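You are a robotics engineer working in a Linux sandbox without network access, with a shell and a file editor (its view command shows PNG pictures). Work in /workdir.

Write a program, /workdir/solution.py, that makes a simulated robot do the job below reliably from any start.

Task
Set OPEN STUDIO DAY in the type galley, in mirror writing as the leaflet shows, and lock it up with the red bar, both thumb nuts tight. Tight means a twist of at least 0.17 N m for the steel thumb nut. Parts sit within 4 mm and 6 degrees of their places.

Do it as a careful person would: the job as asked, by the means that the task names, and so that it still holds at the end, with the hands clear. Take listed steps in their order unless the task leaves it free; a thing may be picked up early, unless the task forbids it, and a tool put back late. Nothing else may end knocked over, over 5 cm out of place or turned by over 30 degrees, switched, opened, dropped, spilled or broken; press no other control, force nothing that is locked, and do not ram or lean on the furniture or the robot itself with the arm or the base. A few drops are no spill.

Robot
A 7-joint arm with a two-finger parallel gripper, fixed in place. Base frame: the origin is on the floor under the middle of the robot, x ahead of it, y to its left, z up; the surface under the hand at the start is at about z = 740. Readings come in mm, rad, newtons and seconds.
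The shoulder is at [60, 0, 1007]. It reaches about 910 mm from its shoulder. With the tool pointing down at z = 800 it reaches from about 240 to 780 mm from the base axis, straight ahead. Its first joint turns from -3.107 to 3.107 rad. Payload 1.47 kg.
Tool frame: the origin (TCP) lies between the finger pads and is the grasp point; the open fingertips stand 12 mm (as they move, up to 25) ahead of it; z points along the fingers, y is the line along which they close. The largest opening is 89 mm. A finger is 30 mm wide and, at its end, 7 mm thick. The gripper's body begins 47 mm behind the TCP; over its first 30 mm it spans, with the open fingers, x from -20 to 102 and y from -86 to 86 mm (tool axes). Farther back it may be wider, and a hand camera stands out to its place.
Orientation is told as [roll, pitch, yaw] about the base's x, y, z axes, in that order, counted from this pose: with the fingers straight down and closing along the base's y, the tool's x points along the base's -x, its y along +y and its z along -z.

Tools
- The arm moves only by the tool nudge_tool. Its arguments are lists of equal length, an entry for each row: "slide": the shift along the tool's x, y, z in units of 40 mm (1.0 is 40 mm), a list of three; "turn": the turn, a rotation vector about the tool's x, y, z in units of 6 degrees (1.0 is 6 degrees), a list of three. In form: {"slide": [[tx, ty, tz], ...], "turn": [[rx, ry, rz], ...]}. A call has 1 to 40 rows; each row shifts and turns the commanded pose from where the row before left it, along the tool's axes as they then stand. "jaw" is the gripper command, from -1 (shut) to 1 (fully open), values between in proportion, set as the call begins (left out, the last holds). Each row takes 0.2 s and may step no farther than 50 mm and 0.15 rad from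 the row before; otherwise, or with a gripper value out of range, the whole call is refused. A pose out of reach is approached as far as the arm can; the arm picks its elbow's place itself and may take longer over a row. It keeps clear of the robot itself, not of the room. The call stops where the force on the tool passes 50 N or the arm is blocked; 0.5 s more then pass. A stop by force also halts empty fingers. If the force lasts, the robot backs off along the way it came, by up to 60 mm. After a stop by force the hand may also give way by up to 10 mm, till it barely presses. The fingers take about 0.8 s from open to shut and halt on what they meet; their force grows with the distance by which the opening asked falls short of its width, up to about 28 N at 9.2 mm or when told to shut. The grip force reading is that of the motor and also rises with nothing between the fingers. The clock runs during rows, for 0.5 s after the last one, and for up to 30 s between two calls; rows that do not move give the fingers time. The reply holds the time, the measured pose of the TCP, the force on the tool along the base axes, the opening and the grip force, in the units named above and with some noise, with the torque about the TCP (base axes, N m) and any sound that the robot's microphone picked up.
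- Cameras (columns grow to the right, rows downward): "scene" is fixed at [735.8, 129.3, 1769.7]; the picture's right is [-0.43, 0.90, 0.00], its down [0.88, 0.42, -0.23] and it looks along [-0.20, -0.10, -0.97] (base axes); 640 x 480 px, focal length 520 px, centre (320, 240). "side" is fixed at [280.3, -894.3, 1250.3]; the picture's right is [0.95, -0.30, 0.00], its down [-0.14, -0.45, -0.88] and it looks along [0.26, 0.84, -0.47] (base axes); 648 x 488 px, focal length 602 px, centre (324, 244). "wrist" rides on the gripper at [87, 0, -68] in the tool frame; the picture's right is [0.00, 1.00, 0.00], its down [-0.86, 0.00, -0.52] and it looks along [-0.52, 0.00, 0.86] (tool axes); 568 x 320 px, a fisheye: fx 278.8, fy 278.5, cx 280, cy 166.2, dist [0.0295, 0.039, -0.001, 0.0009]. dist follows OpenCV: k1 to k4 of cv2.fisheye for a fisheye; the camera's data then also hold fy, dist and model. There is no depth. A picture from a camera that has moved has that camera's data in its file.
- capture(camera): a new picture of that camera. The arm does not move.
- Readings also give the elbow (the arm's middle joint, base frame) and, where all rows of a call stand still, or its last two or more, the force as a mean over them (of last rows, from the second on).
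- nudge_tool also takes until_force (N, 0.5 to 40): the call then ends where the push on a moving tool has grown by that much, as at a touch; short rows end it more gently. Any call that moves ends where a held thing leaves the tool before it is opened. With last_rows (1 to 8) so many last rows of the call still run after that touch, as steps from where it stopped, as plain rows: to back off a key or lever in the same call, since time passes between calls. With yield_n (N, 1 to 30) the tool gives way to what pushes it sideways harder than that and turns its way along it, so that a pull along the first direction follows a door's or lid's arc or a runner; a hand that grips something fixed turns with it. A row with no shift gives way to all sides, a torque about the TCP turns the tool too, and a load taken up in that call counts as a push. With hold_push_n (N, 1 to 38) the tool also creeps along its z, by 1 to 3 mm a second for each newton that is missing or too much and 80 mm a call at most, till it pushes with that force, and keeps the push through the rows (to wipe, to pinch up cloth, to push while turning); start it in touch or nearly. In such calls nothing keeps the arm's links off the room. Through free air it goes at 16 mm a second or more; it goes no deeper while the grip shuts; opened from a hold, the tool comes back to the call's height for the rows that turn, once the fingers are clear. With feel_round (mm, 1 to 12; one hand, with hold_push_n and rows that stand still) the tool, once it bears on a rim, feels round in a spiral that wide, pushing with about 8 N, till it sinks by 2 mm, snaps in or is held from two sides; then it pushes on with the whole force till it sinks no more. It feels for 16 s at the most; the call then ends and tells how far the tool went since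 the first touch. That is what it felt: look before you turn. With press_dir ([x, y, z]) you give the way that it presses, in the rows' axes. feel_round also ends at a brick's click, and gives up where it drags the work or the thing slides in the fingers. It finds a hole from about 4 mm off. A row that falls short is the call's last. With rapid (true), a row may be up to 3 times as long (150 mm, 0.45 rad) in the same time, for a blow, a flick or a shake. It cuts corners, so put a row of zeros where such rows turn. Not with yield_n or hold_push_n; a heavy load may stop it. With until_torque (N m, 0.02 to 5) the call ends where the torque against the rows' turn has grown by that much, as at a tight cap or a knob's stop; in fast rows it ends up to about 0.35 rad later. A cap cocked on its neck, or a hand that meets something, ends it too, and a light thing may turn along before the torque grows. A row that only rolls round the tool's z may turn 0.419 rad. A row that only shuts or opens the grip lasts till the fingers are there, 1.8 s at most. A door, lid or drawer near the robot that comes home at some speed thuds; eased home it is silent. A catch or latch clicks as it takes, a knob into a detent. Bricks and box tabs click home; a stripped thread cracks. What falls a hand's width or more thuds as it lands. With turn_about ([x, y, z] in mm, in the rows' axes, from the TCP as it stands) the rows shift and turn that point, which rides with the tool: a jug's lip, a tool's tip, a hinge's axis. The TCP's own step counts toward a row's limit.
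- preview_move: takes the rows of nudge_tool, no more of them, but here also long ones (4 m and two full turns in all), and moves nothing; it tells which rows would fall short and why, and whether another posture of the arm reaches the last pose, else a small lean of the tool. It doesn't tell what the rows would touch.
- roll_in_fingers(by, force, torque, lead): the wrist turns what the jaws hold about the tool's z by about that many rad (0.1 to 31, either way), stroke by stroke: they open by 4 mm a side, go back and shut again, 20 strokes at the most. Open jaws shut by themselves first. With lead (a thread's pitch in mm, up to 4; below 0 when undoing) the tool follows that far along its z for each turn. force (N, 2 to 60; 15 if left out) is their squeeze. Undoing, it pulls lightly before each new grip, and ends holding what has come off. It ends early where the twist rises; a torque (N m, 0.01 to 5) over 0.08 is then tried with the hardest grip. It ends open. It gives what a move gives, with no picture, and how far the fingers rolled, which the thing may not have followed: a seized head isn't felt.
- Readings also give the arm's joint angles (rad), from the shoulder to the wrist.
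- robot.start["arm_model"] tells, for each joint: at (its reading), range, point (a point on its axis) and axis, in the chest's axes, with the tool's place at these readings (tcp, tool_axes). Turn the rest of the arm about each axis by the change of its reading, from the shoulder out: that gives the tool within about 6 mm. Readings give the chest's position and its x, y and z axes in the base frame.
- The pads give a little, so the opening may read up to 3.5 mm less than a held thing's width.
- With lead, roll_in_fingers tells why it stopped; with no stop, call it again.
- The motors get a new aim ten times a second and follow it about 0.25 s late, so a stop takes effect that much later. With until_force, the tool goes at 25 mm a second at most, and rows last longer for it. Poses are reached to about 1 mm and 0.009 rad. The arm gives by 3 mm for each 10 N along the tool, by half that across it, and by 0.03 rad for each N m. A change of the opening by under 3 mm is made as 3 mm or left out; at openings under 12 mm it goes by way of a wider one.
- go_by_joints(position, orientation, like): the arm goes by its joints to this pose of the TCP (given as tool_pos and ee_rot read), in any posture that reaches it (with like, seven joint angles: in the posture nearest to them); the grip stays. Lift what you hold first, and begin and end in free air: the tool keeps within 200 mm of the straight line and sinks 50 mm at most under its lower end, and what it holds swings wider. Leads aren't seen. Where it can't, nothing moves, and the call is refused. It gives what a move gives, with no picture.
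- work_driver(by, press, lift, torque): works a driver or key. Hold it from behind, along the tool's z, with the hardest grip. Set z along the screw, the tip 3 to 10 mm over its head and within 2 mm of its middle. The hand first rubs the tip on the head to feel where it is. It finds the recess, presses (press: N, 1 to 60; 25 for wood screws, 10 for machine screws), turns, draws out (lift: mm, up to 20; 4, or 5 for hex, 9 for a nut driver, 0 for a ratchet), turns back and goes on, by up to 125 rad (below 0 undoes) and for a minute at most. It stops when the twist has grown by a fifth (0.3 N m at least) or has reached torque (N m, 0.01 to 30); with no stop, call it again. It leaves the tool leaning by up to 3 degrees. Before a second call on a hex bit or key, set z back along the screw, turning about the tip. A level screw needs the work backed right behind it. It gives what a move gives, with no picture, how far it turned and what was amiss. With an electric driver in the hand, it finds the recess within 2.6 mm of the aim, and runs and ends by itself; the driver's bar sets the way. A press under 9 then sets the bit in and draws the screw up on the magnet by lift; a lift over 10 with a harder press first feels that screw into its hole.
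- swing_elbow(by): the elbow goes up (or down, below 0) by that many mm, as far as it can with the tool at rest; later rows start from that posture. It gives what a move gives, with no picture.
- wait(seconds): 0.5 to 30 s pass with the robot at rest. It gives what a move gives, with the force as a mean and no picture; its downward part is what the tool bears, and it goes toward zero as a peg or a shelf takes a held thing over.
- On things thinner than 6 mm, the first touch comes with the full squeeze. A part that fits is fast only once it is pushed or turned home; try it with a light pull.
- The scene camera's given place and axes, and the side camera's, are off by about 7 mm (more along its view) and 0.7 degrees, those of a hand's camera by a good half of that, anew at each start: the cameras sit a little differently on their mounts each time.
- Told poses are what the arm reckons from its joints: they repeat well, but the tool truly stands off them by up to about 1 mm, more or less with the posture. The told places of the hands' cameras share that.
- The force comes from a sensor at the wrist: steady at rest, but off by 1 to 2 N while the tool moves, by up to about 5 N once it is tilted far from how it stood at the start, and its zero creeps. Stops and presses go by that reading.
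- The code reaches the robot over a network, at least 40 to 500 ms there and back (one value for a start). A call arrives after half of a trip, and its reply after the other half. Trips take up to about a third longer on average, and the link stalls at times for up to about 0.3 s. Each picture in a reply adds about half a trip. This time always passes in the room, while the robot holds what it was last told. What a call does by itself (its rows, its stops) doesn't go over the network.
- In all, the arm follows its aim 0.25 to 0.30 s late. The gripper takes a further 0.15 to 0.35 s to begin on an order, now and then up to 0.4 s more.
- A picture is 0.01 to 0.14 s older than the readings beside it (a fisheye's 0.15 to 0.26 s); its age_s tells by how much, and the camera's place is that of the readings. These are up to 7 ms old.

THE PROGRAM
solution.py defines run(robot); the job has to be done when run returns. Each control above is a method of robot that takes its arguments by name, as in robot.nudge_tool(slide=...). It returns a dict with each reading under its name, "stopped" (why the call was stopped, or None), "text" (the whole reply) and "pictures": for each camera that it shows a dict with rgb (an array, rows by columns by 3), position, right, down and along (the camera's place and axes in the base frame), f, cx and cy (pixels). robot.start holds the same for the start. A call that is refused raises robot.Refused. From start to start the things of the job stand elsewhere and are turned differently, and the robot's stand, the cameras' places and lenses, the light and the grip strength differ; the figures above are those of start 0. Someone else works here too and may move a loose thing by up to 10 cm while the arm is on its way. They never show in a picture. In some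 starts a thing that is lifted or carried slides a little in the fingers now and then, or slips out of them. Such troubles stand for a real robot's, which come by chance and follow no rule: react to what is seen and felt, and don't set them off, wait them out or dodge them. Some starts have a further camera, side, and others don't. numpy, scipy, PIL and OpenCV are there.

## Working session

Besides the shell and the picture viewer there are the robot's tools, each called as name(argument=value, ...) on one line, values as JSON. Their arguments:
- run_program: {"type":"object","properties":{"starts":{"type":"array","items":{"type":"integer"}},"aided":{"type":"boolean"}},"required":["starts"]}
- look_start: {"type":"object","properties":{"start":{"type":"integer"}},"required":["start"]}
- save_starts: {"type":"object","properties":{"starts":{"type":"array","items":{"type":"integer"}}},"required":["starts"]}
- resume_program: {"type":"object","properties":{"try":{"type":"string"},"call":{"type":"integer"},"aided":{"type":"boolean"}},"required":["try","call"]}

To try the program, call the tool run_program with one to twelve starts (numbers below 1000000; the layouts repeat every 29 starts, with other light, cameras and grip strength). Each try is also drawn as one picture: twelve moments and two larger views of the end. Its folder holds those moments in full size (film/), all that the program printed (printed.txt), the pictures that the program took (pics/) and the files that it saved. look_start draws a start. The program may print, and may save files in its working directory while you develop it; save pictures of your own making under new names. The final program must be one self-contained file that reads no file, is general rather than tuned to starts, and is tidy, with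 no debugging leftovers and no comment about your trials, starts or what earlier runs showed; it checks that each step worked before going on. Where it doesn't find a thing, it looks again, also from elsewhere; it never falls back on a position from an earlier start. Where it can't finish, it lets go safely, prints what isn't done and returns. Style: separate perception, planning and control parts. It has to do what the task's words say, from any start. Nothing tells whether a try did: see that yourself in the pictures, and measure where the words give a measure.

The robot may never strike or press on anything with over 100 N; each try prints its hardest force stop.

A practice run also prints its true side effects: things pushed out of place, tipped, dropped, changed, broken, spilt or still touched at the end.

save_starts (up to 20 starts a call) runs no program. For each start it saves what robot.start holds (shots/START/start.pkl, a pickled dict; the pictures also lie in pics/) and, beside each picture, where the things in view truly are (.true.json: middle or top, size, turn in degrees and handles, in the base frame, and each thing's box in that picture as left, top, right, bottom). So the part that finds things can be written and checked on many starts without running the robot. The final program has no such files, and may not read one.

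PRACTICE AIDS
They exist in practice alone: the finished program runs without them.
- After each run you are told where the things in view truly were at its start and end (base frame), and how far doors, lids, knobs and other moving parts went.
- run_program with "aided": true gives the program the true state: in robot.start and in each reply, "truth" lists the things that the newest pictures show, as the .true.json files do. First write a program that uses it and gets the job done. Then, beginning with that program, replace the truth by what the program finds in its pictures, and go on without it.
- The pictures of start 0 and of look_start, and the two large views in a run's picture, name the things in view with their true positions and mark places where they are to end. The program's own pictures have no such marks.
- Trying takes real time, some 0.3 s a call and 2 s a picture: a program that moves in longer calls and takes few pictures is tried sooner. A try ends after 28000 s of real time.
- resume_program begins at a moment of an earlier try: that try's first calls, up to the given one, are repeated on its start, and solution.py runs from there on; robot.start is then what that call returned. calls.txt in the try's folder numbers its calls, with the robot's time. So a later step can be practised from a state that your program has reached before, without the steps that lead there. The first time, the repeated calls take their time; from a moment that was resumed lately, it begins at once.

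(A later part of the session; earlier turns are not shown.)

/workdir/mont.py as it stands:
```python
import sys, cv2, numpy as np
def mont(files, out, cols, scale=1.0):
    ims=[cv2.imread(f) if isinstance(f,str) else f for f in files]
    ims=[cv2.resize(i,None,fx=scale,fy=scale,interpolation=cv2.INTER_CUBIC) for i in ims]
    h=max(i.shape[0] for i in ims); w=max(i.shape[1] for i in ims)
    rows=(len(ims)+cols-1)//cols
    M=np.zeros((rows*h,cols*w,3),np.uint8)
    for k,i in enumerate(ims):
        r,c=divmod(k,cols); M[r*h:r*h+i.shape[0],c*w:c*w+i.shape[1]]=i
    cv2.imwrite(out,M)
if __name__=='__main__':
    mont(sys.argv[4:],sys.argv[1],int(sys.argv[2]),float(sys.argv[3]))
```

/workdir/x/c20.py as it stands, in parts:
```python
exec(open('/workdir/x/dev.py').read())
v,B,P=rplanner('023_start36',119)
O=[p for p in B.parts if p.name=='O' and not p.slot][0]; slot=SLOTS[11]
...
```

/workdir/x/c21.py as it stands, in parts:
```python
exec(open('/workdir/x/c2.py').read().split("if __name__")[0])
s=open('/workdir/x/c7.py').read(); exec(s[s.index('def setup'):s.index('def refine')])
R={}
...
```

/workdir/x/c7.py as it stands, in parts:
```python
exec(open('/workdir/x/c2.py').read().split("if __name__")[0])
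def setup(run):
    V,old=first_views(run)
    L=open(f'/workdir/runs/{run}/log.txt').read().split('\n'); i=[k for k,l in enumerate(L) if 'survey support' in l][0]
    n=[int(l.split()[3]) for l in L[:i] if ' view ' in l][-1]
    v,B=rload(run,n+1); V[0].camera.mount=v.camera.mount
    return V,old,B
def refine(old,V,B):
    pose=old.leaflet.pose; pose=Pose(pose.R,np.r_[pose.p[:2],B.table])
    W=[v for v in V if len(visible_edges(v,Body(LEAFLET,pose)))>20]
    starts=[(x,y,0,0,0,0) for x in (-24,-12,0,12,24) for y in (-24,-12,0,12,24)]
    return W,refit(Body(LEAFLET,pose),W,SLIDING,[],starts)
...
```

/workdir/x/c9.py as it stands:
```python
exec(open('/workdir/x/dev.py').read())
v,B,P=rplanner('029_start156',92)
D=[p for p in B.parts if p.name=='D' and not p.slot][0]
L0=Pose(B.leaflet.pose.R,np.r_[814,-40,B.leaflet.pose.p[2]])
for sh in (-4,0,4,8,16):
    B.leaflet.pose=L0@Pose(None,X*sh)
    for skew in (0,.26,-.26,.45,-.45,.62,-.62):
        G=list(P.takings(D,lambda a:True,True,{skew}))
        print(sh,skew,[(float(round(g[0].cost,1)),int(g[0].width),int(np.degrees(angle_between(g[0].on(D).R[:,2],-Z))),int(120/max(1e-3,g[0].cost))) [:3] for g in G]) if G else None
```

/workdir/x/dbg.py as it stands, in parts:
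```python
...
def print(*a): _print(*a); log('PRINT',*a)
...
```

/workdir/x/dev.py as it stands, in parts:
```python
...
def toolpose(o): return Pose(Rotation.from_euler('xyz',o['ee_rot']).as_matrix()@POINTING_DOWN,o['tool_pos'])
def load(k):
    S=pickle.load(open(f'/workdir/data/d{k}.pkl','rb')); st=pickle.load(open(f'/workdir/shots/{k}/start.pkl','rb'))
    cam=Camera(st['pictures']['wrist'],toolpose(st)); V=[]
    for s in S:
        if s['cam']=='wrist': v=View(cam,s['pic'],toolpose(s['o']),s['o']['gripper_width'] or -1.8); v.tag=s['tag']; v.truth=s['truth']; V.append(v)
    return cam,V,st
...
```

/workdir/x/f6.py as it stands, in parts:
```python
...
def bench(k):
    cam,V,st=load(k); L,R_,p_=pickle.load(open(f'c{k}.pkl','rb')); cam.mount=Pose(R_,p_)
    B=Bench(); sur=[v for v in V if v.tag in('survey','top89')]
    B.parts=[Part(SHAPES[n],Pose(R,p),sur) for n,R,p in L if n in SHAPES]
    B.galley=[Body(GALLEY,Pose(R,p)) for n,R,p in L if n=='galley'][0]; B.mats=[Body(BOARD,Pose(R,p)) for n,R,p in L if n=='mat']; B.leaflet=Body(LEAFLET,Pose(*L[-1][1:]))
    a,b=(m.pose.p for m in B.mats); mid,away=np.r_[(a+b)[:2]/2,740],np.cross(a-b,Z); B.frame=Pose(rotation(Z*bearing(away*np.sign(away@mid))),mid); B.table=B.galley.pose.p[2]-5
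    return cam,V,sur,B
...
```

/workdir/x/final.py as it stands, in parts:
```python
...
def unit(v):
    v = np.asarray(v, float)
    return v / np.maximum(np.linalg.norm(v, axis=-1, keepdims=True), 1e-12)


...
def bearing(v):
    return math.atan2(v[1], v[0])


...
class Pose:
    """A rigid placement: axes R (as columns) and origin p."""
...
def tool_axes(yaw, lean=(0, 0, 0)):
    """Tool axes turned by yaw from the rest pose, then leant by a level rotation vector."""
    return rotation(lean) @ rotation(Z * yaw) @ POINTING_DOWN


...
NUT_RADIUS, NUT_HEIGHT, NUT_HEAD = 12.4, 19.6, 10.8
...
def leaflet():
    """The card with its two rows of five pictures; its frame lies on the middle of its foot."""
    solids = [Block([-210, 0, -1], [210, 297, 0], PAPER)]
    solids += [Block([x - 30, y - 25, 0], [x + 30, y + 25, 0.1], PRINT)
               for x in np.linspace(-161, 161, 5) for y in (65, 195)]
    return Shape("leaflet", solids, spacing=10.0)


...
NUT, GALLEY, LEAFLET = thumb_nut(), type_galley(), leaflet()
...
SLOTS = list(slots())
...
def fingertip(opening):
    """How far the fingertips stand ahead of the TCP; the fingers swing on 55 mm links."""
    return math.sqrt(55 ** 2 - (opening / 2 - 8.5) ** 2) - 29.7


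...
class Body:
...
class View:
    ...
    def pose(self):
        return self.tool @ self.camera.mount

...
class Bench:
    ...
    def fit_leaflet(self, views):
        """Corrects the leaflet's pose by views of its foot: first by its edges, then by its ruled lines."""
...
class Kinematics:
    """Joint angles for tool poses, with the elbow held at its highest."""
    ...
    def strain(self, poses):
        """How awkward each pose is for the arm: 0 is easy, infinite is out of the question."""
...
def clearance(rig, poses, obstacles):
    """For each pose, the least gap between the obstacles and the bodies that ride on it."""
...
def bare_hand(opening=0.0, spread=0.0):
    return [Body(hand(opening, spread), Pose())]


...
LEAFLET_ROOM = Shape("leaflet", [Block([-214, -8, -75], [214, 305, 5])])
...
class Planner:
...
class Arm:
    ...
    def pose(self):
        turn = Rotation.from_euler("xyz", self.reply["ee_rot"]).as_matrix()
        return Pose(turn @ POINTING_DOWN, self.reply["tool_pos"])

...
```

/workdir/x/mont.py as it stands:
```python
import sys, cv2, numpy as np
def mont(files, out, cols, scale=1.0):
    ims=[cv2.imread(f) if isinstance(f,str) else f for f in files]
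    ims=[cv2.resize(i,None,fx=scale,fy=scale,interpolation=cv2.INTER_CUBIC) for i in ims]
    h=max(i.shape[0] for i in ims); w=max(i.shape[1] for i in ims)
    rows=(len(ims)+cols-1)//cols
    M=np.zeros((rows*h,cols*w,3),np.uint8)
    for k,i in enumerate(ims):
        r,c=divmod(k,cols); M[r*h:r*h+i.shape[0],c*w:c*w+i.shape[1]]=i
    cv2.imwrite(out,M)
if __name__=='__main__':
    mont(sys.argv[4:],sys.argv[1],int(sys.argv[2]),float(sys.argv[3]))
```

```bash
cd /workdir && cat src/56_job.py src/54_hand.py
```

```text
# =============================================================================
# Control: the job
# =============================================================================

MOST_STEPS_PER_SLOT, MOST_SEARCHES = 24, 3
PLACE_TOLERANCE, ANGLE_TOLERANCE = 4.0, math.radians(6)


class Job:
    """Fills the slots in the leaflet's order, always going by what is seen now."""

    def __init__(self, robot):
        self.robot, self.arm, self.bench = robot, Arm(robot), Bench()
        self.scout = Scout(robot, self.arm, self.bench)
        self.planner, self.hand = self.scout.planner, Hand(self.arm, self.scout)
        self.pushes, self.searches = collections.Counter(), collections.Counter()
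        self.setback = self.laid = None

    def run(self):
        try:
            if any(self.attempt(self.scout.survey, sweep) for sweep in (SURVEY, NEAR_SURVEY, SURVEY)):
                self.work()
        finally:
            self.stand_clear()
            self.report()

    def attempt(self, step, *arguments):
        """Takes a step. False if it met a setback, which is then kept for the recovery."""
        self.setback = None
        try:
            step(*arguments)
        except (Setback, self.robot.Refused) as trouble:
            print(f"Setback: {trouble}.")
            self.setback = trouble
        return self.setback is None

    def open_slots(self):
        """The slots that are empty or, for the nuts, not yet tight."""
        done = [part.slot for part in self.bench.set_parts if part.home or part.shape is not NUT]
        return [slot for slot in SLOTS if slot not in done]

    def work(self):
        steps, checked = collections.Counter(), False
        while self.setback or self.open_slots() or not checked:
            slot = next(iter(self.open_slots()), None)
            steps[slot] += 1
            if steps[slot] > MOST_STEPS_PER_SLOT or self.searches[slot] > MOST_SEARCHES:
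                return
            if self.setback:
                self.attempt(self.recover, getattr(self.setback, "place", None))
            elif slot:
                self.attempt(self.advance, slot)
            else:
                checked = self.attempt(self.scout.check_forme, 2) and not self.open_slots()

    def recover(self, place):
        if self.hand.part:
            self.hand.let_go()
        if place is not None:
            self.scout.search(place)

    def advance(self, slot):
        """Takes one step toward filling a slot."""
        bench = self.bench
        strays = bench.strays()
        if not strays and slot.shape is not REGLET and self.slack_parts(slot):
            return self.close_up(self.slack_parts(slot))
        if slot not in bench.empty_slots:
            return self.hand.tighten(next(part for part in bench.parts if part.slot is slot))
        loose = [part for part in bench.parts if part.shape is slot.shape and not part.slot]
        if not loose and not strays:
            self.searches[slot] += 1
            return self.scout.search(bench.galley.pose.p)
        part = max(loose or strays,
                   key=lambda part: (part in strays, self.was_laid(part), bench.frame.local(part.pose.p)[1]))
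        first = next((stray for stray in strays if stray is not part), part)
        first = self.planner.burden(first) or first
        if first.doubtful:
            return self.scout.inspect(first)
        plan = self.planner.setting(part, slot) if first is part and part in loose else None
        log("== slot", SLOTS.index(slot), first.name, first.pose.p, plan and plan.cost)
        if plan:
            self.set(plan, slot)
        else:
            self.rearrange(first)

    def was_laid(self, part):
        """Whether a part is the one that was last laid ready."""
        return self.laid is not None and length(part.pose.p - self.laid) < 50

    def set(self, plan, slot):
        turn = self.bench.galley.pose.R.T @ plan.goal.R
        self.hand.take(plan.part, plan.grip)
        if slot.shape is NUT:
            self.hand.set_nut(slot)
        elif slot.shape is BAR:
            self.hand.set_bar(slot, turn)
            self.scout.check_forme(2)
            plan.part.home = plan.part.slot is slot
        else:
            self.hand.set_type(slot, turn)

    def rearrange(self, part):
        """Rights a part, or brings it to a free place, or else clears a neighbour away from it."""
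        planner, wrong = self.planner, wrongness(part.shape, upper_face(part.pose.R))
        log("== rearrange", part.name, part.pose.p, wrong, part.flat)
        tipping = planner.tipping(part) if wrong and part.flat and part.shape in (REGLET, BAR) else None
        relayings = (planner.relaying(part, righting) for righting in ([1, 0] if wrong else [0]))
        clearings = (planner.relaying(other, 0) for other in planner.blockers(part))
        plan = next(filter(None, itertools.chain([tipping], relayings, clearings)), None)
        if plan is None:
            self.bench.parts.remove(part)
            raise Setback(f"found no grip on the {part.name}", part.pose.p)
        self.hand.take(plan.part, plan.grip)
        self.laid = plan.goal.p if plan.part is part else None
        (self.hand.tip_over if tipping else self.hand.lay_down)(plan.goal)

    def slack_parts(self, slot):
        """The parts of the line before a slot that have yet to be pushed up to the head."""
        return [part for part in self.bench.set_parts
                if part.slot.line == slot.line - 1 < len(FORME) and not part.home and not self.bench.is_enclosed(part)]

    def close_up(self, parts):
        """Pushes parts home; one that stops at the same place time and again is as far as it goes."""
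        for part in parts:
            short = self.hand.close_up(part)
            part.home = short < 1.8 + 0.5 * self.pushes[part.slot]
            self.pushes[part.slot] += 1
        self.scout.check_forme()

    def stand_clear(self):
        if self.hand.part:
            self.attempt(self.hand.let_go)
        rise = np.clip(self.bench.table + 200 - self.arm.aim.p[2], 0, 120)
        self.attempt(self.arm.move, self.arm.aim.shifted(Z * rise))

    def report(self):
        faults = [f"the {slot.shape.name} of line {slot.line + 1} is not set" for slot in self.bench.empty_slots]
        for part in self.bench.set_parts:
            shift, angle = self.bench.offset(part)
            if length(shift) > PLACE_TOLERANCE or angle > ANGLE_TOLERANCE:
                faults.append(f"the {part.name} of line {part.slot.line + 1} is {length(shift):.0f} mm off its place")
            if part.shape is NUT and not part.home:
                faults.append("a thumb nut is not tight")
        print("Not done: " + "; ".join(faults) + "." if faults else "The forme is set and locked up.")


def run(robot):
    Job(robot).run()


# =============================================================================
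# Control: handling the parts
# =============================================================================

HOVER, LEAST_DEPTH = 29.0, 5.0
TOUCH, SIDE_PUSH, PUSH = 3.0, 2.7, 3.5
NUT_TORQUE, LEAST_NUT_TORQUE, NUT_LEAD, NUT_TURNING = 0.26, 0.21, 1.0, 50.0


class Hand:
    """Takes, carries, sets and pushes parts, and checks each step by sight and touch."""

    def __init__(self, arm, scout):
        self.arm, self.scout, self.bench, self.planner = arm, scout, scout.bench, scout.planner
        self.part = self.grip = None
        self.turned = collections.defaultdict(float)

    # ---- taking and carrying

    def take(self, part, grip):
        arm, planner = self.arm, self.planner
        opening = grip.span(part) + 2 * (planner.taking_spread(part, grip) or TAKING_SPREAD)
        expected = part.pose
        planner.failed_takings.append(grip.on(part))
        self.scout.fly(grip.on(part) @ Pose(None, -STANDOFF * Z), opening)
        if not self.bench.confirm(part, [self.scout.look()]):
            self._lose(part, f"the {part.name} is not where it was")
        if length(part.pose.p - expected.p) > 5 or planner.taking_spread(part, grip) is None:
            raise Setback(f"the {part.name} has shifted")
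        goal = grip.on(part)
        arm.move(goal @ Pose(None, -(STANDOFF - 12) * Z), step=8)
        if not arm.feel(goal, TOUCH + 1, step=3):
            log("touched", grip.depth, goal.local(arm.pose.p))
            if grip.depth + goal.local(arm.pose.p)[2] < min(LEAST_DEPTH, grip.depth - 0.8):
                self._withdraw()
                self._lose(part, "the fingers met something on the way down")
            arm.move(goal @ Pose(None, Z * (goal.local(arm.pose.p)[2] - 1)))
        hold = grip.hold @ goal.inverse() @ arm.pose
        arm.set_opening(0)
        log("gripped", part.name, arm.opening, grip.width, arm.force, hold.p)
        if not grip.width - 3.1 < arm.opening < grip.span(part) + 2.1:
            arm.set_opening(max(opening, arm.opening + 5))
            self._withdraw()
            self._lose(part, f"the fingers did not close on the {part.name} as they should")
        planner.failed_takings.clear()
        skew = np.interp(arm.opening, [grip.width, grip.span(part)], [0, grip.skew])
        hold = Pose(rotation(part.pose.R[2] * skew)) @ self._centred(hold, grip.hold)
        self.part, self.grip = part, Grip(hold, arm.opening)
        self._track()

    @staticmethod
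    def _centred(hold, planned):
        """The hold once the closing fingers have squared the part and drawn it to their middle."""
        R = rotation_between(hold.R[:, 1], planned.R[:, 1]) @ hold.R
        return Pose(R, hold.p - R[:, 1] * (hold.p @ R[:, 1]))

    def _come_down(self, goal):
        if not self.arm.feel(goal, TOUCH + 1, step=3):
            self._withdraw()
            raise Setback("the fingers met something on the way down", goal.p)

    def _withdraw(self):
        self.arm.move(self.arm.aim @ Pose(None, -STANDOFF * Z), step=10, rest=1)

    def _lose(self, part, why):
        """Forgets a part, so that it is searched for anew."""
        self.part = None
        self.bench.parts.remove(part)
        raise Setback(why, part.pose.p)

    def _track(self):
        """Moves the model of the held part with the tool, or gives it up if it has left the fingers."""
        self.part.pose = self.arm.pose @ self.grip.hold.inverse()
        if self.arm.opening < self.grip.width - 3 or "left the tool" in (self.arm.reply["stopped"] or ""):
            self._lose(self.part, f"the {self.part.name} slipped out")

    def carry(self, goal):
        """Takes the held part to a pose; a nut, which would roll if it fell, keeps away from the table's edge."""
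        rig = [*bare_hand(self.grip.width), Body(self.part.shape, self.grip.hold.inverse())]
        for pose in self.planner.way_inland(self.arm.aim, rig, [self.part]) if self.part.shape is NUT else []:
            self._move(pose, step=12)
        route = self.planner.route(self.arm.aim, goal @ self.grip.hold, rig, [self.part])
        for pose in route:
            self._move(pose, step=12 if length((pose.p - self.arm.aim.p)[:2]) < 1 else 30, rest=pose is route[-1])

    def _move(self, pose, **options):
        try:
            self.arm.move(pose, **options)
        finally:
            self._track()

    def _feel(self, shift, force=TOUCH, step=2.0):
        """Shifts the held part unless it touches something. True if it went all the way."""
        free = self.arm.feel(self.arm.aim.shifted(shift), force, step)
        self._track()
        return free

    def look_in_hand(self):
        """Measures how the part now sits in the fingers. Gives the view, or None if it shows no such part."""
        view = self.scout.look()
        pose = self.bench.held_pose(self.part, view)
        if pose is None:
            return None
        self.part.pose, self.grip.hold = pose, pose.inverse() @ view.tool
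        return view

    def release(self, spread):
        self.arm.set_opening(self.grip.width + 2 * spread + 0.6)
        self.part = None
        self._withdraw()

    # ---- laying a part down

    def lay_down(self, goal):
        """Lays the held part down on the bench, and finds it again there."""
        above = goal.shifted(Z * 12)
        self.carry(above)
        rig = bare_hand(self.grip.width, 5)
        if self.look_in_hand() and clearance(rig, [goal @ self.grip.hold], self.planner.obstacles([self.part]))[0] > 0:
            self._move(above @ self.grip.hold, step=10)
        self._put(20)

    def tip_over(self, goal):
        """Lays the held part over a mat's edge and opens just so far that it rolls a quarter turn."""
        self.carry(goal.shifted(Z * 12))
        self.look_in_hand()
        self.arm.settle(goal.shifted(Z * 3) @ self.grip.hold, self.grip.hold.local(self.part.shape.corners), TOUCH, 0.8)
        self._put(8, ROLLING_SPREAD)

    def let_go(self):
        """Frees the hand of what it holds, on a free place if there is one."""
        plan = self.planner.laying(self.part, [self.grip], self.planner.free_spots(self.part), 2)
        if plan:
            self.lay_down(plan.goal)
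        else:
            self._put(120)

    def _put(self, reach, spread=5):
        part = self.part
        self._feel(-Z * reach)
        self.release(spread)
        self.bench.parts.remove(part)
        self.scout.search(part.pose.p)

    # ---- setting a part in the galley

    def _over(self, turn, place, height):
        """The held part's pose with its foot at a height over a place in the galley."""
        return self.bench.galley.pose @ Pose(turn, np.r_[place[:2], height + self.part.shape.high[2]])

    def _height(self):
        """How high the held part's foot is over the galley's bed."""
        return self.bench.galley.pose.local(self.part.pose.p)[2] - self.part.shape.high[2]

    def _sight(self, slot, turn):
        """Looks afresh at the held part and the galley under it. Gives how much higher than planned to let go."""
        name, view = self.part.name, self.look_in_hand()
        if not view:
            raise Setback(f"the {name} does not sit in the fingers as it should")
        if self.bench.track_galley([view]) is False:
            raise Setback("the galley has been moved", self.bench.galley.pose.p)
        room = functools.partial(self.planner.setting_room, self.part, slot, turn, [self.grip])
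        lift = np.clip(1.2 - room()[0], 0, 5 if slot.shape is BAR else 2)
        log("room", room()[0], room(lift)[0])
        if room(lift)[0] < -0.3:
            raise Setback(f"the {name} has slid too far in the fingers")
        return lift

    def _descend(self, turn, place, start, end, exact=False):
        """Lowers the held part over a place from one height to another. True if it touched nothing."""
        tool = self._over(turn, place, start) @ self.grip.hold
        if not exact:
            self._move(tool, step=8)
        elif not self.arm.settle(tool, self.grip.hold.local(self.part.shape.corners), TOUCH):
            self._track()
            return False
        return self._feel(Z * (end - start), step=1.5 if exact else 2.0)

    def _rise(self, height):
        self._move(self.arm.aim.shifted(Z * (height - self._height())), step=8, rest=1)

    def _pack(self, reach):
        """Pushes the held part sideways against what stands to its right."""
        right = self.bench.galley.pose.R[:, 0]
        self._feel(right * reach, SIDE_PUSH, step=0.6)
        log("packed", self.bench.galley.pose.local(self.part.pose.p), self.arm.force, self.arm.reply["stopped"])
        self._move(self.arm.aim.shifted(right * ((self.arm.pose.p - self.arm.aim.p) @ right - 0.8)))

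    def _seat(self, part, slot, place, turn):
        part.slot, part.flat, part.pose = slot, True, self.bench.galley.pose @ Pose(turn, place)

    def set_type(self, slot, turn):
        """Sets a letter, quad or reglet a little short of its line, close against what stands to its right."""
        part, bench = self.part, self.bench
        self.carry(self._over(turn, self.planner.landing(slot)[0], HOVER))
        for attempt in range(6):
            self._sight(slot, turn)
            place, gap = self.planner.landing(slot)
            if slot.shape is REGLET:
                aside = 0.9 * (-1) ** attempt * ((attempt + 1) // 2)
                self._descend(turn, place + X * aside, WALL_HEIGHT + 2.5, -3, exact=True)
            else:
                aside = SIDE_GAP + 0.7 * attempt
                if self._descend(turn, place + X * (gap - aside), HOVER, WALL_HEIGHT + 3 if slot.ends_line else 2):
                    self._pack(aside + 1.5 + 2 * max(0, 1.2 - gap))
                    self._feel(-Z * (self._height() + 3), step=1.5)
            log("down", part.name, self._height(), bench.galley.pose.local(part.pose.p) - place, gap, self.arm.reply["stopped"])
            if self._height() < 3:
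                break
            self._rise(HOVER)
        else:
            raise Setback(f"the {part.name} does not go down into the galley")
        place[:2] = bench.galley.pose.local(part.pose.p)[:2]
        self.release(RELEASE_SPREAD)
        self._seat(part, slot, place, turn)
        view = self.scout.look()
        bench.track_galley([view])
        self.scout.check_set_parts([view], [other for other in bench.set_parts if other.slot.line == slot.line])
        log("set", part.name, *(self.bench.offset(part) if part.slot and part in self.bench.parts else ["LOST"]))

    def set_bar(self, slot, turn):
        """Threads the bar over both studs, and lets it slide down them."""
        part = self.part
        self.carry(self._over(turn, slot.place, HOVER))
        for aside in [np.zeros(3), *ring(4) * 0.8, *ring(6) * 1.5]:
            drop = BAR_DROP + self._sight(slot, turn)
            self._descend(turn, slot.place + aside, STUD_HEIGHT + 2.5, drop, exact=True)
            log("thread", self._height(), self.bench.galley.pose.local(self.part.pose.p) - slot.place, self.arm.reply["stopped"])
            if self._height() < drop + 2:
                break
            self._rise(HOVER)
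        else:
            raise Setback("the red bar does not go over the studs")
        self.release(RELEASE_SPREAD)
        self._seat(part, slot, slot.place, turn)

    def set_nut(self, slot):
        """Sets the held nut on its stud and gives it a first turn."""
        part, (yaw, stroke) = self.part, self.planner.free_arc(slot)
        self.carry(self._over(self._upright(yaw), slot.place, HOVER))
        self._sight(slot, self._upright(yaw))
        turn = self._upright(yaw)
        if self._askew():
            raise Setback("the nut sits askew in the fingers")
        self._descend(turn, slot.place, STUD_HEIGHT + 3, STUD_HEIGHT - 4, exact=True)
        log("nut down", self._height(), self.bench.galley.pose.local(self.part.pose.p) - slot.place, self.grip.hold.p, self.arm.reply["stopped"])
        if not self.look_in_hand() or self._askew():
            self._rise(HOVER)
            raise Setback("the nut has tipped in the fingers")
        self.part = None
        self._seat(part, slot, slot.place + Z * (STUD_HEIGHT - BAR.size[2]), turn)
        self.turned[slot] = self.arm.roll(stroke, force=15, torque=NUT_TORQUE, lead=NUT_LEAD)

    def _askew(self):
        """Whether the held nut is too far off the tool's axis to be screwed on."""
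        log("askew?", self.grip.hold.inverse().p, angle_between(self.grip.hold.R[:, 2], -Z))
        return length(self.grip.hold.inverse().p[:2]) > 2.2 or angle_between(self.grip.hold.R[:, 2], -Z) > 0.12

    def _upright(self, yaw):
        """The held nut's axes in the galley's frame when it stands upright and the tool has a yaw."""
        turn = self.bench.galley.pose.R.T @ tool_axes(yaw) @ self.grip.hold.R.T
        return rotation_between(turn[:, 2], Z) @ turn

    def tighten(self, nut):
        """Turns a nut down its stud, stroke by stroke, until the wrist feels the twist asked for."""
        arm, bench, slot = self.arm, self.bench, nut.slot
        (yaw, stroke), thread = self.planner.free_arc(slot), STUD_HEIGHT - BAR.size[2]

        def grip():
            rise = max(0, thread - self.turned[slot] * NUT_LEAD / math.tau)
            nut.pose = Pose(nut.pose.R, bench.galley.pose(slot.place + Z * rise))
            tips = nut.pose.p + Z * (NUT.high[2] - NUT_GRIP_DEPTH + 0.8)
            return Pose(tool_axes(yaw), tips + Z * fingertip(2 * NUT_RADIUS))

        self.scout.fly(grip().shifted(Z * 30), 2 * NUT_RADIUS + 13)
        view = self.scout.look()
        in_sight = bench.track_galley([view]) is not False and bench.confirm(nut, [view])
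        if not in_sight or length(bench.offset(nut)[0][:2]) > 3:
            self.turned[slot] = 0.0
            self._lose(nut, "the nut is not on its stud")
        self._come_down(grip())
        for _ in range(math.ceil(NUT_TURNING / stroke)):
            torque = NUT_TORQUE if self.turned[slot] < NUT_TURNING else LEAST_NUT_TORQUE
            self.turned[slot] += arm.roll(stroke, force=15, torque=torque, lead=NUT_LEAD)
            log("rolled", self.turned[slot], arm.reply["strokes"], arm.reply["stopped"], self.bench.galley.pose.local(arm.pose.p), arm.joints[6], arm.opening)
            if arm.reply["stopped"]:
                nut.home = "torque asked for" in arm.reply["stopped"]
                break
            arm.spin(-((yaw - yaw_and_lean(arm.aim.R)[0] + 1) % math.tau - 1))
            arm.move(grip(), rest=1)
        grip()
        self._withdraw()

    # ---- pushing lines home

    def close_up(self, part):
        """Pushes a set part, and the line behind it, up to the head. Gives by how much it fell short."""
        arm, bench, stroke = self.arm, self.bench, self.planner.closing_stroke(part)
        if not stroke:
            raise Setback("there is no room for the fingers", part.pose.p)
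        self.scout.fly(stroke.start.shifted(Z * 28), stroke.opening)
        self._come_down(stroke.start)
        end, way = stroke.end, bench.galley.pose.R[:, 1]
        if (end.p - arm.aim.p) @ way < 7 or arm.feel(end.shifted(-6 * way), PUSH):
            arm.feel(end, PUSH, step=0.6)
        short = max(0, (end.p - arm.pose.p) @ way - OVERTRAVEL)
        log("pushed", part.name, (end.p - arm.pose.p) @ way - OVERTRAVEL, arm.force, arm.reply["stopped"])
        arm.move(arm.aim.shifted(-4 * way), step=4)
        for other in bench.set_parts:
            if other is part or other.slot.line < part.slot.line:
                other.pose = other.pose.shifted(way * max(0, -bench.offset(other)[0][1] - short))
        return short
```

```bash
cd /workdir && cat src/25_things.py | sed -n 1,400p | grep -n -A45 "def hand" ; grep -n "LEAFLET" src/*.py; grep -n -B2 -A25 "def hand" src/44_grips.py; grep -n -A8 "def tightness" src/*.py; cat runs/040_start297/printed.txt | head -60; ls runs/040_start297
```

```text
168:def hand(opening=0.0, spread=0.0):
169-    """The room that the hand takes while each finger moves between an opening and `spread` farther out."""
170-    profile = [(15.5, 7.2, 0, 20), (15.5, 14.2, 7, 46), (22, 28, 42, 80), (22, 46, 52, 80)]
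171-    housing = [Block([-23, -48, -80], [43, 48, -44]), Block([-45, -58, -230], [45, 58, -74]),
172-               Block([-68, -28, -138], [-35, 28, -77]), Block([40, -25, -98], [107, 25, -44])]
173-    return Shape("hand", finger_blocks(opening, profile, spread) + housing)
174-
175-
src/25_things.py:41:LEAFLET_LEAN, LEAFLET_LINES = math.radians(60), range(-205, 206, 82)
src/25_things.py:94:NUT, GALLEY, LEAFLET = thumb_nut(), type_galley(), leaflet()
src/36_bench.py:65:    return max(zip(sum(darkness[line + shifts - across[0]] for line in LEAFLET_LINES), shifts))
src/36_bench.py:164:        start = self.frame @ Pose(rotation(Z * -math.pi / 2) @ rotation(X * LEAFLET_LEAN), [200, 0, 0])
src/36_bench.py:167:            self.leaflet = self._guess(LEAFLET, views, R, place, reach, cell)[0][1]
src/36_bench.py:176:        fitted, support, count = refit(Body(LEAFLET, pose), views, freedom, [], starts)
src/36_bench.py:380:        return [body for body in bodies if body.shape is not LEAFLET and body.shape is not GALLEY
src/46_planner.py:9:LEAFLET_ROOM = Shape("leaflet", [Block([-214, -8, -75], [214, 305, 5])])
src/46_planner.py:42:                  bench.leaflet and Body(LEAFLET_ROOM, bench.leaflet.pose)]
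src/46_planner.py:339:        free &= clearance(bare_hand(2 * NUT_RADIUS, 7), poses, [Body(LEAFLET_ROOM, self.bench.leaflet.pose)]) > 8
src/44_grips.py:79:def tightness(gap):
src/44_grips.py-80-    """The cost of passing something this closely."""
src/44_grips.py-81-    return np.where(gap > 0.9, 1.2 / np.maximum(gap, 0.9) ** 1.5, np.inf)
src/44_grips.py-82-
src/44_grips.py-83-
Setback: the E is not where it was.
Not done: the O of line 3 is not set; the reglet of line 4 is not set; the D of line 5 is not set; the A of line 5 is not set; the Y of line 5 is not set; the wide quad of line 5 is not set; the red bar of line 6 is not set; the nut of line 7 is not set; the nut of line 7 is not set; the S of line 3 is 11 mm off its place; the T of line 3 is 12 mm off its place; the U of line 3 is 13 mm off its place; the D of line 3 is 14 mm off its place; the I of line 3 is 14 mm off its place.
calls.txt
film
film.png
pics
printed.txt
solution.py
```

```bash
cd /workdir && cat > x/c22.py <<'E'
exec(open('/workdir/x/c2.py').read().split("if __name__")[0])
s=open('/workdir/x/c7.py').read(); exec(s[s.index('def setup'):s.index('def refine')])
run='023_start36'
V,old,B=setup(run)
B.leaflet=old.leaflet; print('old',old.leaflet.pose.p); B.fit_leaflet(V); L=B.leaflet.pose; G=B.galley.pose
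print('leaflet',L.p,np.degrees(bearing(L.R[:,0])),'galley',G.p,np.degrees(bearing(G.R[:,0])))
P=Planner(B,Kinematics(pickle.load(open(f'/workdir/shots/7/start.pkl','rb'))),V[0].camera)
for slot in SLOTS[18:]:
    top = G(slot.place) + Z * (NUT.high[2] + fingertip(2 * NUT_RADIUS))
    yaws = bearing(top - P.kinematics.shoulder) + math.pi - np.linspace(-2.7, 2.7, 37)
    poses = [Pose(tool_axes(yaw), top) for yaw in yaws]
    print(top)
    print('yaw',np.degrees(yaws).round())
    print('strain',P.kinematics.strain(poses))
    print('room',clearance(bare_hand(2 * NUT_RADIUS, 7), poses, [Body(LEAFLET_ROOM, L)]).round(1))
E
python x/c22.py; cat shots/7/pics/*scene*.true.json | head -50
```

```text
old [799.31 -29.23 740.  ]
leaflet [778.9  -42.46 740.53] -90.06819061598038 galley [650.86 -61.71 746.53] 175.92366664587075
[561.36  18.86 805.09]
yaw [337. 328. 320. 311. 302. 294. 285. 277. 268. 260. 251. 242. 234. 225. 217. 208. 199. 191. 182. 174. 165. 156. 148. 139. 131. 122. 113. 105.  96.  88.  79.  70.  62.  53.  45.  36.  27.]
strain [0.25 0.   0.   0.   0.   0.   0.   0.   0.   0.   0.   0.   0.   0.   0.   0.   0.   0.   0.   0.   0.   0.   0.   0.   0.   0.   0.   0.   0.   0.   0.   0.   0.   0.   0.   0.   0.25]
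room [12. 12. 12. 12. 12. 12. 12. 12. 12. 12. 12. 12. 12. 12. 12. 12. 12. 12. 12. 12. 12. 12. 12. 12. 12. 12. 12. 12. 12. 12. 12. 12. 12. 12. 12. 12. 12.]
[750.88   5.35 805.09]
yaw [335. 327. 318. 309. 301. 292. 284. 275. 266. 258. 249. 241. 232. 223. 215. 206. 198. 189. 180. 172. 163. 155. 146. 137. 129. 120. 112. 103.  95.  86.  77.  69.  60.  52.  43.  34.  26.]
strain [0.25 0.   0.   0.   0.   0.   0.   0.   0.   0.   0.   0.   0.   0.   0.   0.   0.   0.   0.   0.   0.   0.   0.   0.   0.   0.   0.   0.   0.   0.   0.   0.   0.   0.   0.   0.   0.25]
room [ 12.   12.   12.    9.2   6.6   5.4   5.5   6.9   7.3   5.6   5.3   6.3  -0.4  -8.5 -14.8 -19.1 -21.3 -21.3 -19.3 -21.2 -21.4 -19.4 -15.4  -9.4  -1.5   6.5   5.4   5.5   7.    7.2   5.6   5.3   6.4
   8.8  12.   12.   12. ]
{"time_s": 0.0, "things": [{"name": "type galley", "centre": [651.0, -62.0, 753.0], "size": [220.0, 189.0, 26.0], "yaw": 176.0, "tilt": 0, "foot_top_z": [740.0, 766.0], "box": [289, 155, 429, 301]}, {"name": "wood letter o sort", "centre": [718.0, 217.0, 761.0], "size": [32.0, 40.0, 23.0], "yaw": 6.0, "tilt": 0, "foot_top_z": [749.0, 772.0], "box": [210, 137, 236, 160]}, {"name": "wood letter p sort", "centre": [420.0, 362.0, 759.0], "size": [27.0, 40.0, 23.0], "yaw": 60.0, "tilt": 22, "foot_top_z": [740.0, 779.0], "box": [75, 266, 105, 294]}, {"name": "wood letter e sort", "centre": [667.0, 383.0, 761.0], "size": [24.0, 40.0, 23.0], "yaw": 96.0, "tilt": 0, "foot_top_z": [749.0, 772.0], "box": [118, 137, 139, 163]}, {"name": "wood letter n sort", "centre": [529.0, 156.0, 761.0], "size": [33.0, 40.0, 23.0], "yaw": -106.0, "tilt": 0, "foot_top_z": [749.0, 772.0], "box": [207, 239, 236, 269]}, {"name": "narrow spacing quad", "centre": [618.0, -232.0, 757.0], "size": [42.0, 40.0, 16.0], "yaw": -87.0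, "tilt": 0, "foot_top_z": [749.0, 765.0], "box": [434, 253, 463, 282]}, {"name": "wood reglet", "centre": [468.0, 158.0, 757.0], "size": [158.0, 13.0, 16.0], "yaw": -80.0, "tilt": 0, "foot_top_z": [749.0, 765.0], "box": [163, 277, 256, 296]}, {"name": "wood letter s sort", "centre": [555.0, 284.0, 761.0], "size": [28.0, 40.0, 23.0], "yaw": 75.0, "tilt": 0, "foot_top_z": [749.0, 772.0], "box": [144, 206, 172, 235]}, {"name": "wood letter t sort", "centre": [674.0, 155.0, 761.0], "size": [26.0, 40.0, 23.0], "yaw": 141.0, "tilt": 0, "foot_top_z": [749.0, 772.0], "box": [236, 166, 260, 193]}, {"name": "wood letter u sort", "centre": [597.0, 164.0, 761.0], "size": [29.0, 40.0, 23.0], "yaw": 94.0, "tilt": 0, "foot_top_z": [749.0, 772.0], "box": [218, 204, 241, 231]}, {"name": "wood letter d sort", "centre": [481.0, 271.0, 761.0], "size": [30.0, 40.0, 23.0], "yaw": 105.0, "tilt": 0, "foot_top_z": [749.0, 772.0], "box": [140, 249, 162, 274]}, {"name": "wood letter i sort", "centre": [725.0, -419.0, 761.0], "size": [14.0, 40.0, 23.0], "yaw": 19.0, "tilt": 0, "foot_top_z": [749.0, 772.0], "box": [553, 234, 580, 245]}, {"name": "wood letter o sort", "centre": [733.0, -221.0, 761.0], "size": [32.0, 40.0, 23.0], "yaw": -25.0, "tilt": 0, "foot_top_z": [749.0, 772.0], "box": [443, 191, 473, 220]}, {"name": "wood reglet", "centre": [517.0, -269.0, 757.0], "size": [158.0, 13.0, 16.0], "yaw": 90.0, "tilt": 0, "foot_top_z": [749.0, 765.0], "box": [409, 312, 503, 346]}, {"name": "wood letter d sort", "centre": [694.0, -293.0, 761.0], "size": [30.0, 40.0, 23.0], "yaw": -87.0, "tilt": 0, "foot_top_z": [749.0, 772.0], "box": [481, 223, 504, 250]}, {"name": "wood letter a sort", "centre": [618.0, 278.0, 761.0], "size": [34.0, 40.0, 23.0], "yaw": -94.0, "tilt": 0, "foot_top_z": [749.0, 772.0],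 "box": [159, 175, 187, 204]}]}
```

```bash
cd /workdir && grep -n -A14 "^def leaflet" src/25_things.py; sed -n 50,70p src/36_bench.py; sed -n 158,200p src/36_bench.py; python x/c20.py
```

```text
81:def leaflet():
82-    """The card with its two rows of five pictures; its frame lies on the middle of its foot."""
83-    solids = [Block([-210, 0, -1], [210, 297, 0], PAPER)]
84-    solids += [Block([x - 30, y - 25, 0], [x + 30, y + 25, 0.1], PRINT)
85-               for x in np.linspace(-161, 161, 5) for y in (65, 195)]
86-    return Shape("leaflet", solids, spacing=10.0)
87-
88-
89-LETTERS = [letter(name) for name in GLYPHS]
90-NARROW_QUAD = block("narrow quad", (42.0, LETTER_LENGTH, 15.5), BROWN)
91-WIDE_QUAD = block("wide quad", (63.1, LETTER_LENGTH, 15.5), BROWN)
92-REGLET = block("reglet", (157.9, 12.5, 15.5), BROWN)
93-BAR = block("red bar", (213.8, 20.0, 13.6), RED, 5.0, [Bore(x, 3.45, 13.6) for x in (STUD_X, -STUD_X)])
94-NUT, GALLEY, LEAFLET = thumb_nut(), type_galley(), leaflet()
95-BOARD = block("mat", (279.4, 309.2, MAT_THICKNESS), MAT, spacing=14.0)


def wrongness(shape, up):
    """How many quarter turns a part is from standing as it must, given its axis that points up."""
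    return min(round(angle_between(same @ up, Z) / (math.pi / 2)) for same in symmetries(shape))


def ruling_match(leaflet_pose, views):
    """How dark the lines between the leaflet's panels show at the best shift to the side, and that shift."""
    across, shifts = np.arange(-260, 261), np.arange(-40, 41)
    strip = leaflet_pose(np.stack(np.meshgrid(across, range(14, 29, 2), [0]), -1)[:, :, 0])
    darkness = np.zeros(len(across))
    for view in views:
        grey, shown = np.log(sample(view.colour, view.project(strip)) @ LUMA + 10).mean(0), view.shows(strip).all(0)
        darkness[5:-5] += np.clip(np.minimum(grey[:-10], grey[10:]) - grey[5:-5], 0, 0.1) * (shown[:-10] & shown[10:])
    return max(zip(sum(darkness[line + shifts - across[0]] for line in LEAFLET_LINES), shifts))


@dataclass(eq=False)
class Reading:
    """One way to explain a spot in the pictures."""
        mats = [fit(Body(BOARD, pose @ Pose(turn)), views, SLIDING, (20, 14, 8, 5, 3, 2), self.parts)
                for turn in spins(2, math.pi)]
        return max(mats, key=lambda mat: edge_support(mat, views, self.parts)[0])

    def find_leaflet(self, views):
        """Finds the leaflet behind the galley."""
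        start = self.frame @ Pose(rotation(Z * -math.pi / 2) @ rotation(X * LEAFLET_LEAN), [200, 0, 0])
        R, place = spins(50, 1.0, -0.5) @ start.R, start.p
        for reach, cell in ((170, 4), (50, 3)):
            self.leaflet = self._guess(LEAFLET, views, R, place, reach, cell)[0][1]
            place = self.leaflet.pose.p

    def fit_leaflet(self, views):
        """Corrects the leaflet's pose by views of its foot: first by its edges, then by its ruled lines."""
        pose = Pose(self.leaflet.pose.R, np.r_[self.leaflet.pose.p[:2], self.table])
        ahead = np.cross(Z, pose.R[:, 0])
        freedom = np.array([[*ahead, 0, 0, 0], [0, 0, 0, *Z]]).T
        starts = [freedom @ [by, turn] for by in range(-40, 41, 8) for turn in (-0.03, 0.03)]
        fitted, support, count = refit(Body(LEAFLET, pose), views, freedom, [], starts)
        log("leaflet", self.leaflet.pose.p, fitted.p, support, count)
        pose = fitted if support > 0.25 and count > 50 else pose
        darkness, aside, by = max((*ruling_match(pose.shifted(ahead * by), views), by) for by in range(-18, 19, 2))
        log("ruling", darkness, aside, by)
        self.leaflet.pose = pose.shifted(ahead * by + pose.R[:, 0] * aside) if darkness > 0.25 else pose

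    def find_galley(self, views, place, reach):
        place = np.r_[place[:2], self.table + BED_THICKNESS]
        views = best_views(views, place, 5, 100)
        guesses = [fit(body, views, SLIDING, (10, 6, 4, 3), self.parts)
                   for _, body in self._guess(GALLEY, views, spins(72), place, reach, 3, 8)]
        best = max(guesses, key=lambda body: edge_support(body, views, self.parts)[0])
        if edge_support(best, views, self.parts)[0] < 0.35:
            return False
        self._move_galley(best.pose)
        return True

    def _move_galley(self, pose):
        for part in self.parts:
            if part.slot:
                part.pose = pose @ self.galley.pose.inverse() @ part.pose
        self.galley = Body(GALLEY, pose)

    def track_galley(self, views):
leaflet [783.31 -41.23 740.  ] galley [650.77 -62.09 746.53] O [452.14  18.89 752.03]
790 (2.14, array([ 3.  ,  0.  , 25.71]), np.float64(6.5), [7.7])
785 (2.14, array([ 3.  ,  0.  , 25.71]), np.float64(6.5), [3.4])
782 (2.32, array([ 1.5 ,  0.  , 25.71]), np.float64(6.5), [2.1])
779 None
776 None
773 None
[714.16 -63.8  758.03] 1.210121927832411
176.0 strain [0.] room 0.4 leaflet 11.1
-4.0 strain [inf] room 1.1 leaflet 12.0
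-4.0 strain [inf] room 1.1 leaflet 12.0
176.0 strain [0.] room 0.4 leaflet 11.1
```

```bash
cd /workdir && python - <<'E'
import re
p='src/46_planner.py'; s=open(p).read()
s=s.replace('[214, 305, 5])])','[214, 305, 0])])')
s=s.replace('[Body(LEAFLET_ROOM, self.bench.leaflet.pose)]) > 8','[Body(LEAFLET_ROOM, self.bench.leaflet.pose)]) > 5')
open(p,'w').write(s)
E
(python x/c21.py 0 > x/c21_0.txt 2>&1 &) ; python x/c21.py 1 > x/c21_1.txt 2>&1; sleep 20; cat x/c21_0.txt x/c21_1.txt; python x/c20.py; python x/c9.py 2>&1 | tail -20
```

```text
0 gap 159 []
2 gap 209 []
4 gap 143 []
6 gap 171 []
8 gap 128 []
10 gap 170 []
12 gap 173 []
14 gap 153 []
16 gap 156 []
18 gap 169 []
20 gap 201 []
22 gap 179 []
24 gap 143 []
26 gap 155 []
28 gap 160 []
1 gap 247 []
3 gap 214 []
5 gap 268 []
7 gap 128 ['set4narrow quad:9', 'set10I:9', 'set11O:2', 'arc19:6']
9 gap 159 []
11 gap 247 []
13 gap 165 []
15 gap 194 []
17 gap 170 []
19 gap 165 []
21 gap 211 []
23 gap 167 []
25 gap 168 []
27 gap 159 []
leaflet [783.31 -41.23 740.  ] galley [650.77 -62.09 746.53] O [452.14  18.89 752.03]
790 (2.14, array([ 3.  ,  0.  , 25.71]), np.float64(6.5), [12.0])
785 (2.14, array([ 3.  ,  0.  , 25.71]), np.float64(6.5), [8.4])
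782 (2.14, array([ 3.  ,  0.  , 25.71]), np.float64(6.5), [5.8])
779 (2.14, array([ 3.  ,  0.  , 25.71]), np.float64(6.5), [3.2])
776 (2.32, array([ 1.5 ,  0.  , 25.71]), np.float64(6.5), [1.9])
773 None
[714.16 -63.8  758.03] 1.210121927832411
176.0 strain [0.] room 1.1 leaflet 12.0
-4.0 strain [inf] room 1.1 leaflet 12.0
-4.0 strain [inf] room 1.1 leaflet 12.0
176.0 strain [0.] room 1.1 leaflet 12.0
-4 0 [(2.1, 30, 30), (2.7, 30, 30)]
-4 0.26 [(1.4, 30, 30), (2.7, 30, 39), (2.3, 30, 30)]
-4 0.45 [(1.5, 30, 30), (1.6, 30, 30), (1.9, 30, 39)]
-4 0.62 [(1.5, 30, 39), (2.5, 30, 49)]
0 0 [(2.1, 30, 30), (2.7, 30, 30)]
0 0.26 [(1.4, 30, 30), (2.9, 30, 39), (2.3, 30, 30)]
0 0.45 [(1.5, 30, 30), (1.6, 30, 30), (1.9, 30, 39)]
0 0.62 [(1.5, 30, 39), (2.5, 30, 49)]
4 0 [(2.1, 30, 30), (2.7, 30, 30)]
4 0.26 [(1.4, 30, 30), (3.0, 30, 39), (2.3, 30, 30)]
4 0.45 [(1.5, 30, 30), (1.6, 30, 30), (1.9, 30, 39)]
4 0.62 [(1.5, 30, 39), (2.5, 30, 49)]
8 0 [(2.9, 30, 30), (3.5, 30, 30)]
8 0.26 [(2.4, 30, 30), (3.1, 30, 39), (3.2, 30, 30)]
8 0.45 [(2.5, 30, 30), (2.6, 30, 30), (2.7, 30, 39)]
8 0.62 [(1.8, 30, 39), (2.5, 30, 49)]
16 0.62 [(2.8, 30, 39), (2.8, 30, 49)]
```

```bash
cd /workdir && cat > x/c23.py <<'E'
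exec(open('/workdir/x/dev.py').read())
ims=[]
for k in range(29):
    st=pickle.load(open(f'/workdir/shots/{k}/start.pkl','rb'))
    if 'side' not in st['pictures']: continue
    p=st['pictures']['side']; T=toolpose(st)
    a=np.array(p['along']); 
    d=unit(T.p-np.array(p['position']))
    if abs(d@T.R[:,1])<0.93: continue
    def pr(P):
        q=np.array(P)-np.array(p['position']); z=q@a
        return np.stack([p['cx']+p['f']*(q@np.array(p['right']))/z,p['cy']+p['f']*(q@np.array(p['down']))/z],-1)
    c=pr(T([40,0,-50])); z=4; h=55
    im=cv2.resize(cv2.getRectSubPix(p['rgb'][:,:,::-1].copy(),(2*h,2*h),(float(c[0]),float(c[1]))),None,fx=z,fy=z,interpolation=cv2.INTER_CUBIC)
    f=lambda P:np.int32((pr(T(np.array(P,float)))-c+h)*z)
    cv2.polylines(im,[f([[40,0,-98],[107,0,-98],[107,0,-44],[40,0,-44]])],True,(255,0,255),1)
    cv2.circle(im,tuple(f([87,0,-68])),3,(0,255,255),-1); cv2.circle(im,tuple(f([0,0,0])),3,(0,255,255),-1)
    ims.append(im); print(k,d@T.R[:,1])
cv2.imwrite('/workdir/x/o.png',np.hstack(ims[:3]))
E
python x/c23.py
```

```text
0 0.9604879250144498
1 0.9469047678002869
4 0.9782107573274255
8 0.9569719282345038
13 -0.9672386322134487
14 0.9368510560486147
16 0.9844715529421064
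20 0.9637694727015279
22 0.9559343574730492
25 0.953571122088399
```

View /workdir/x/o.png

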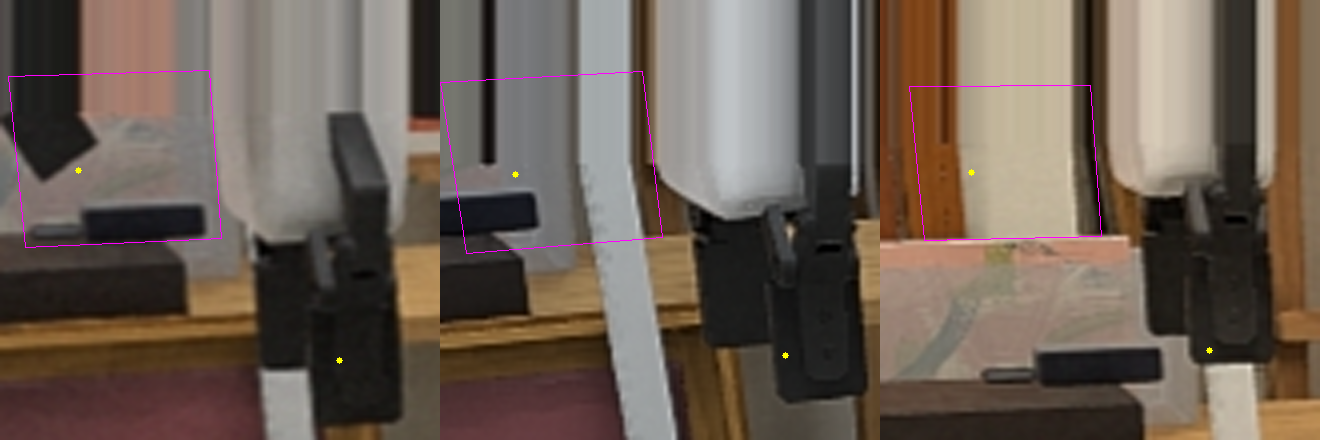

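```bash
cd /workdir && python - <<'E'
import pickle,glob
for f in sorted(glob.glob('data/d*.pkl'))[:4]:
    S=pickle.load(open(f,'rb')); print(f,[(s['cam'],s['tag']) for s in S if s['cam']!='wrist'])
E
find runs -name "*side*.png" | sed 's/\/pics.*//' | sort | uniq -c | sort -rn | head; ls runs/040_start290/film runs/040_start290/pics | head -40
```

```text
data/d0.pkl [('scene', 'scene')]
data/d1.pkl [('scene', 'scene')]
data/d19.pkl [('scene', 'scene')]
data/d2.pkl [('scene', 'scene')]
      4 runs/006_start0
      1 runs/040_start314
      1 runs/040_start310
      1 runs/040_start306
      1 runs/040_start304
      1 runs/040_start302
      1 runs/040_start301
      1 runs/040_start299
      1 runs/040_start297
      1 runs/040_start295
runs/040_start290/film:
00_0s.png
01_62s.png
02_95s.png
03_156s.png
04_223s.png
05_321s.png
06_443s.png
07_610s.png
08_798s.png
09_985s.png
10_1161s.png
11_1334s.png

runs/040_start290/pics:
000_scene.json
000_scene.png
000_side.json
000_side.png
000_wrist.json
000_wrist.png
005_wrist.json
005_wrist.png
009_wrist.json
009_wrist.png
011_wrist.json
011_wrist.png
013_wrist.json
013_wrist.png
016_wrist.json
016_wrist.png
018_wrist.json
018_wrist.png
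020_wrist.json
020_wrist.png
023_wrist.json
023_wrist.png
025_wrist.json
025_wrist.png
027_wrist.json
```

```bash
cd /workdir && ls runs/006_start0/pics/*side* && python - <<'E'
import cv2,glob,numpy as np
ims=[cv2.imread(f) for f in sorted(glob.glob('runs/006_start0/pics/*side*.png'))[1:]]
cv2.imwrite('x/o.png',np.hstack([im[:330,100:540] for im in ims]))
E
cat runs/006_start0/calls.txt | head -20; cat $(ls runs/006_start0/pics/*side.json | tail -1)
```

```text
runs/006_start0/pics/000_side.json
runs/006_start0/pics/000_side.png
runs/006_start0/pics/052_side.json
runs/006_start0/pics/052_side.png
runs/006_start0/pics/077_side.json
runs/006_start0/pics/077_side.png
runs/006_start0/pics/109_side.json
runs/006_start0/pics/109_side.png
1 1.7 s go_by_joints
2 5.9 s go_by_joints
3 7.8 s nudge_tool
4 8.8 s nudge_tool
5 9.8 s nudge_tool
6 10.8 s nudge_tool
7 11.8 s nudge_tool
8 12.9 s nudge_tool
9 13.9 s nudge_tool
10 14.9 s nudge_tool
11 15.9 s nudge_tool
12 17.0 s nudge_tool
13 18.0 s nudge_tool
14 19.0 s nudge_tool
15 20.0 s nudge_tool
16 21.1 s nudge_tool
17 22.1 s nudge_tool
18 23.1 s nudge_tool
19 24.1 s nudge_tool
20 25.1 s nudge_tool
{"position": [280.3, -894.3, 1250.3], "right": [0.9546, -0.2979, 0.0], "down": [-0.1402, -0.4491, -0.8824], "along": [0.2629, 0.8423, -0.4705], "f": 602.1, "cx": 324.0, "cy": 244.0, "age_s": 0.101}
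```

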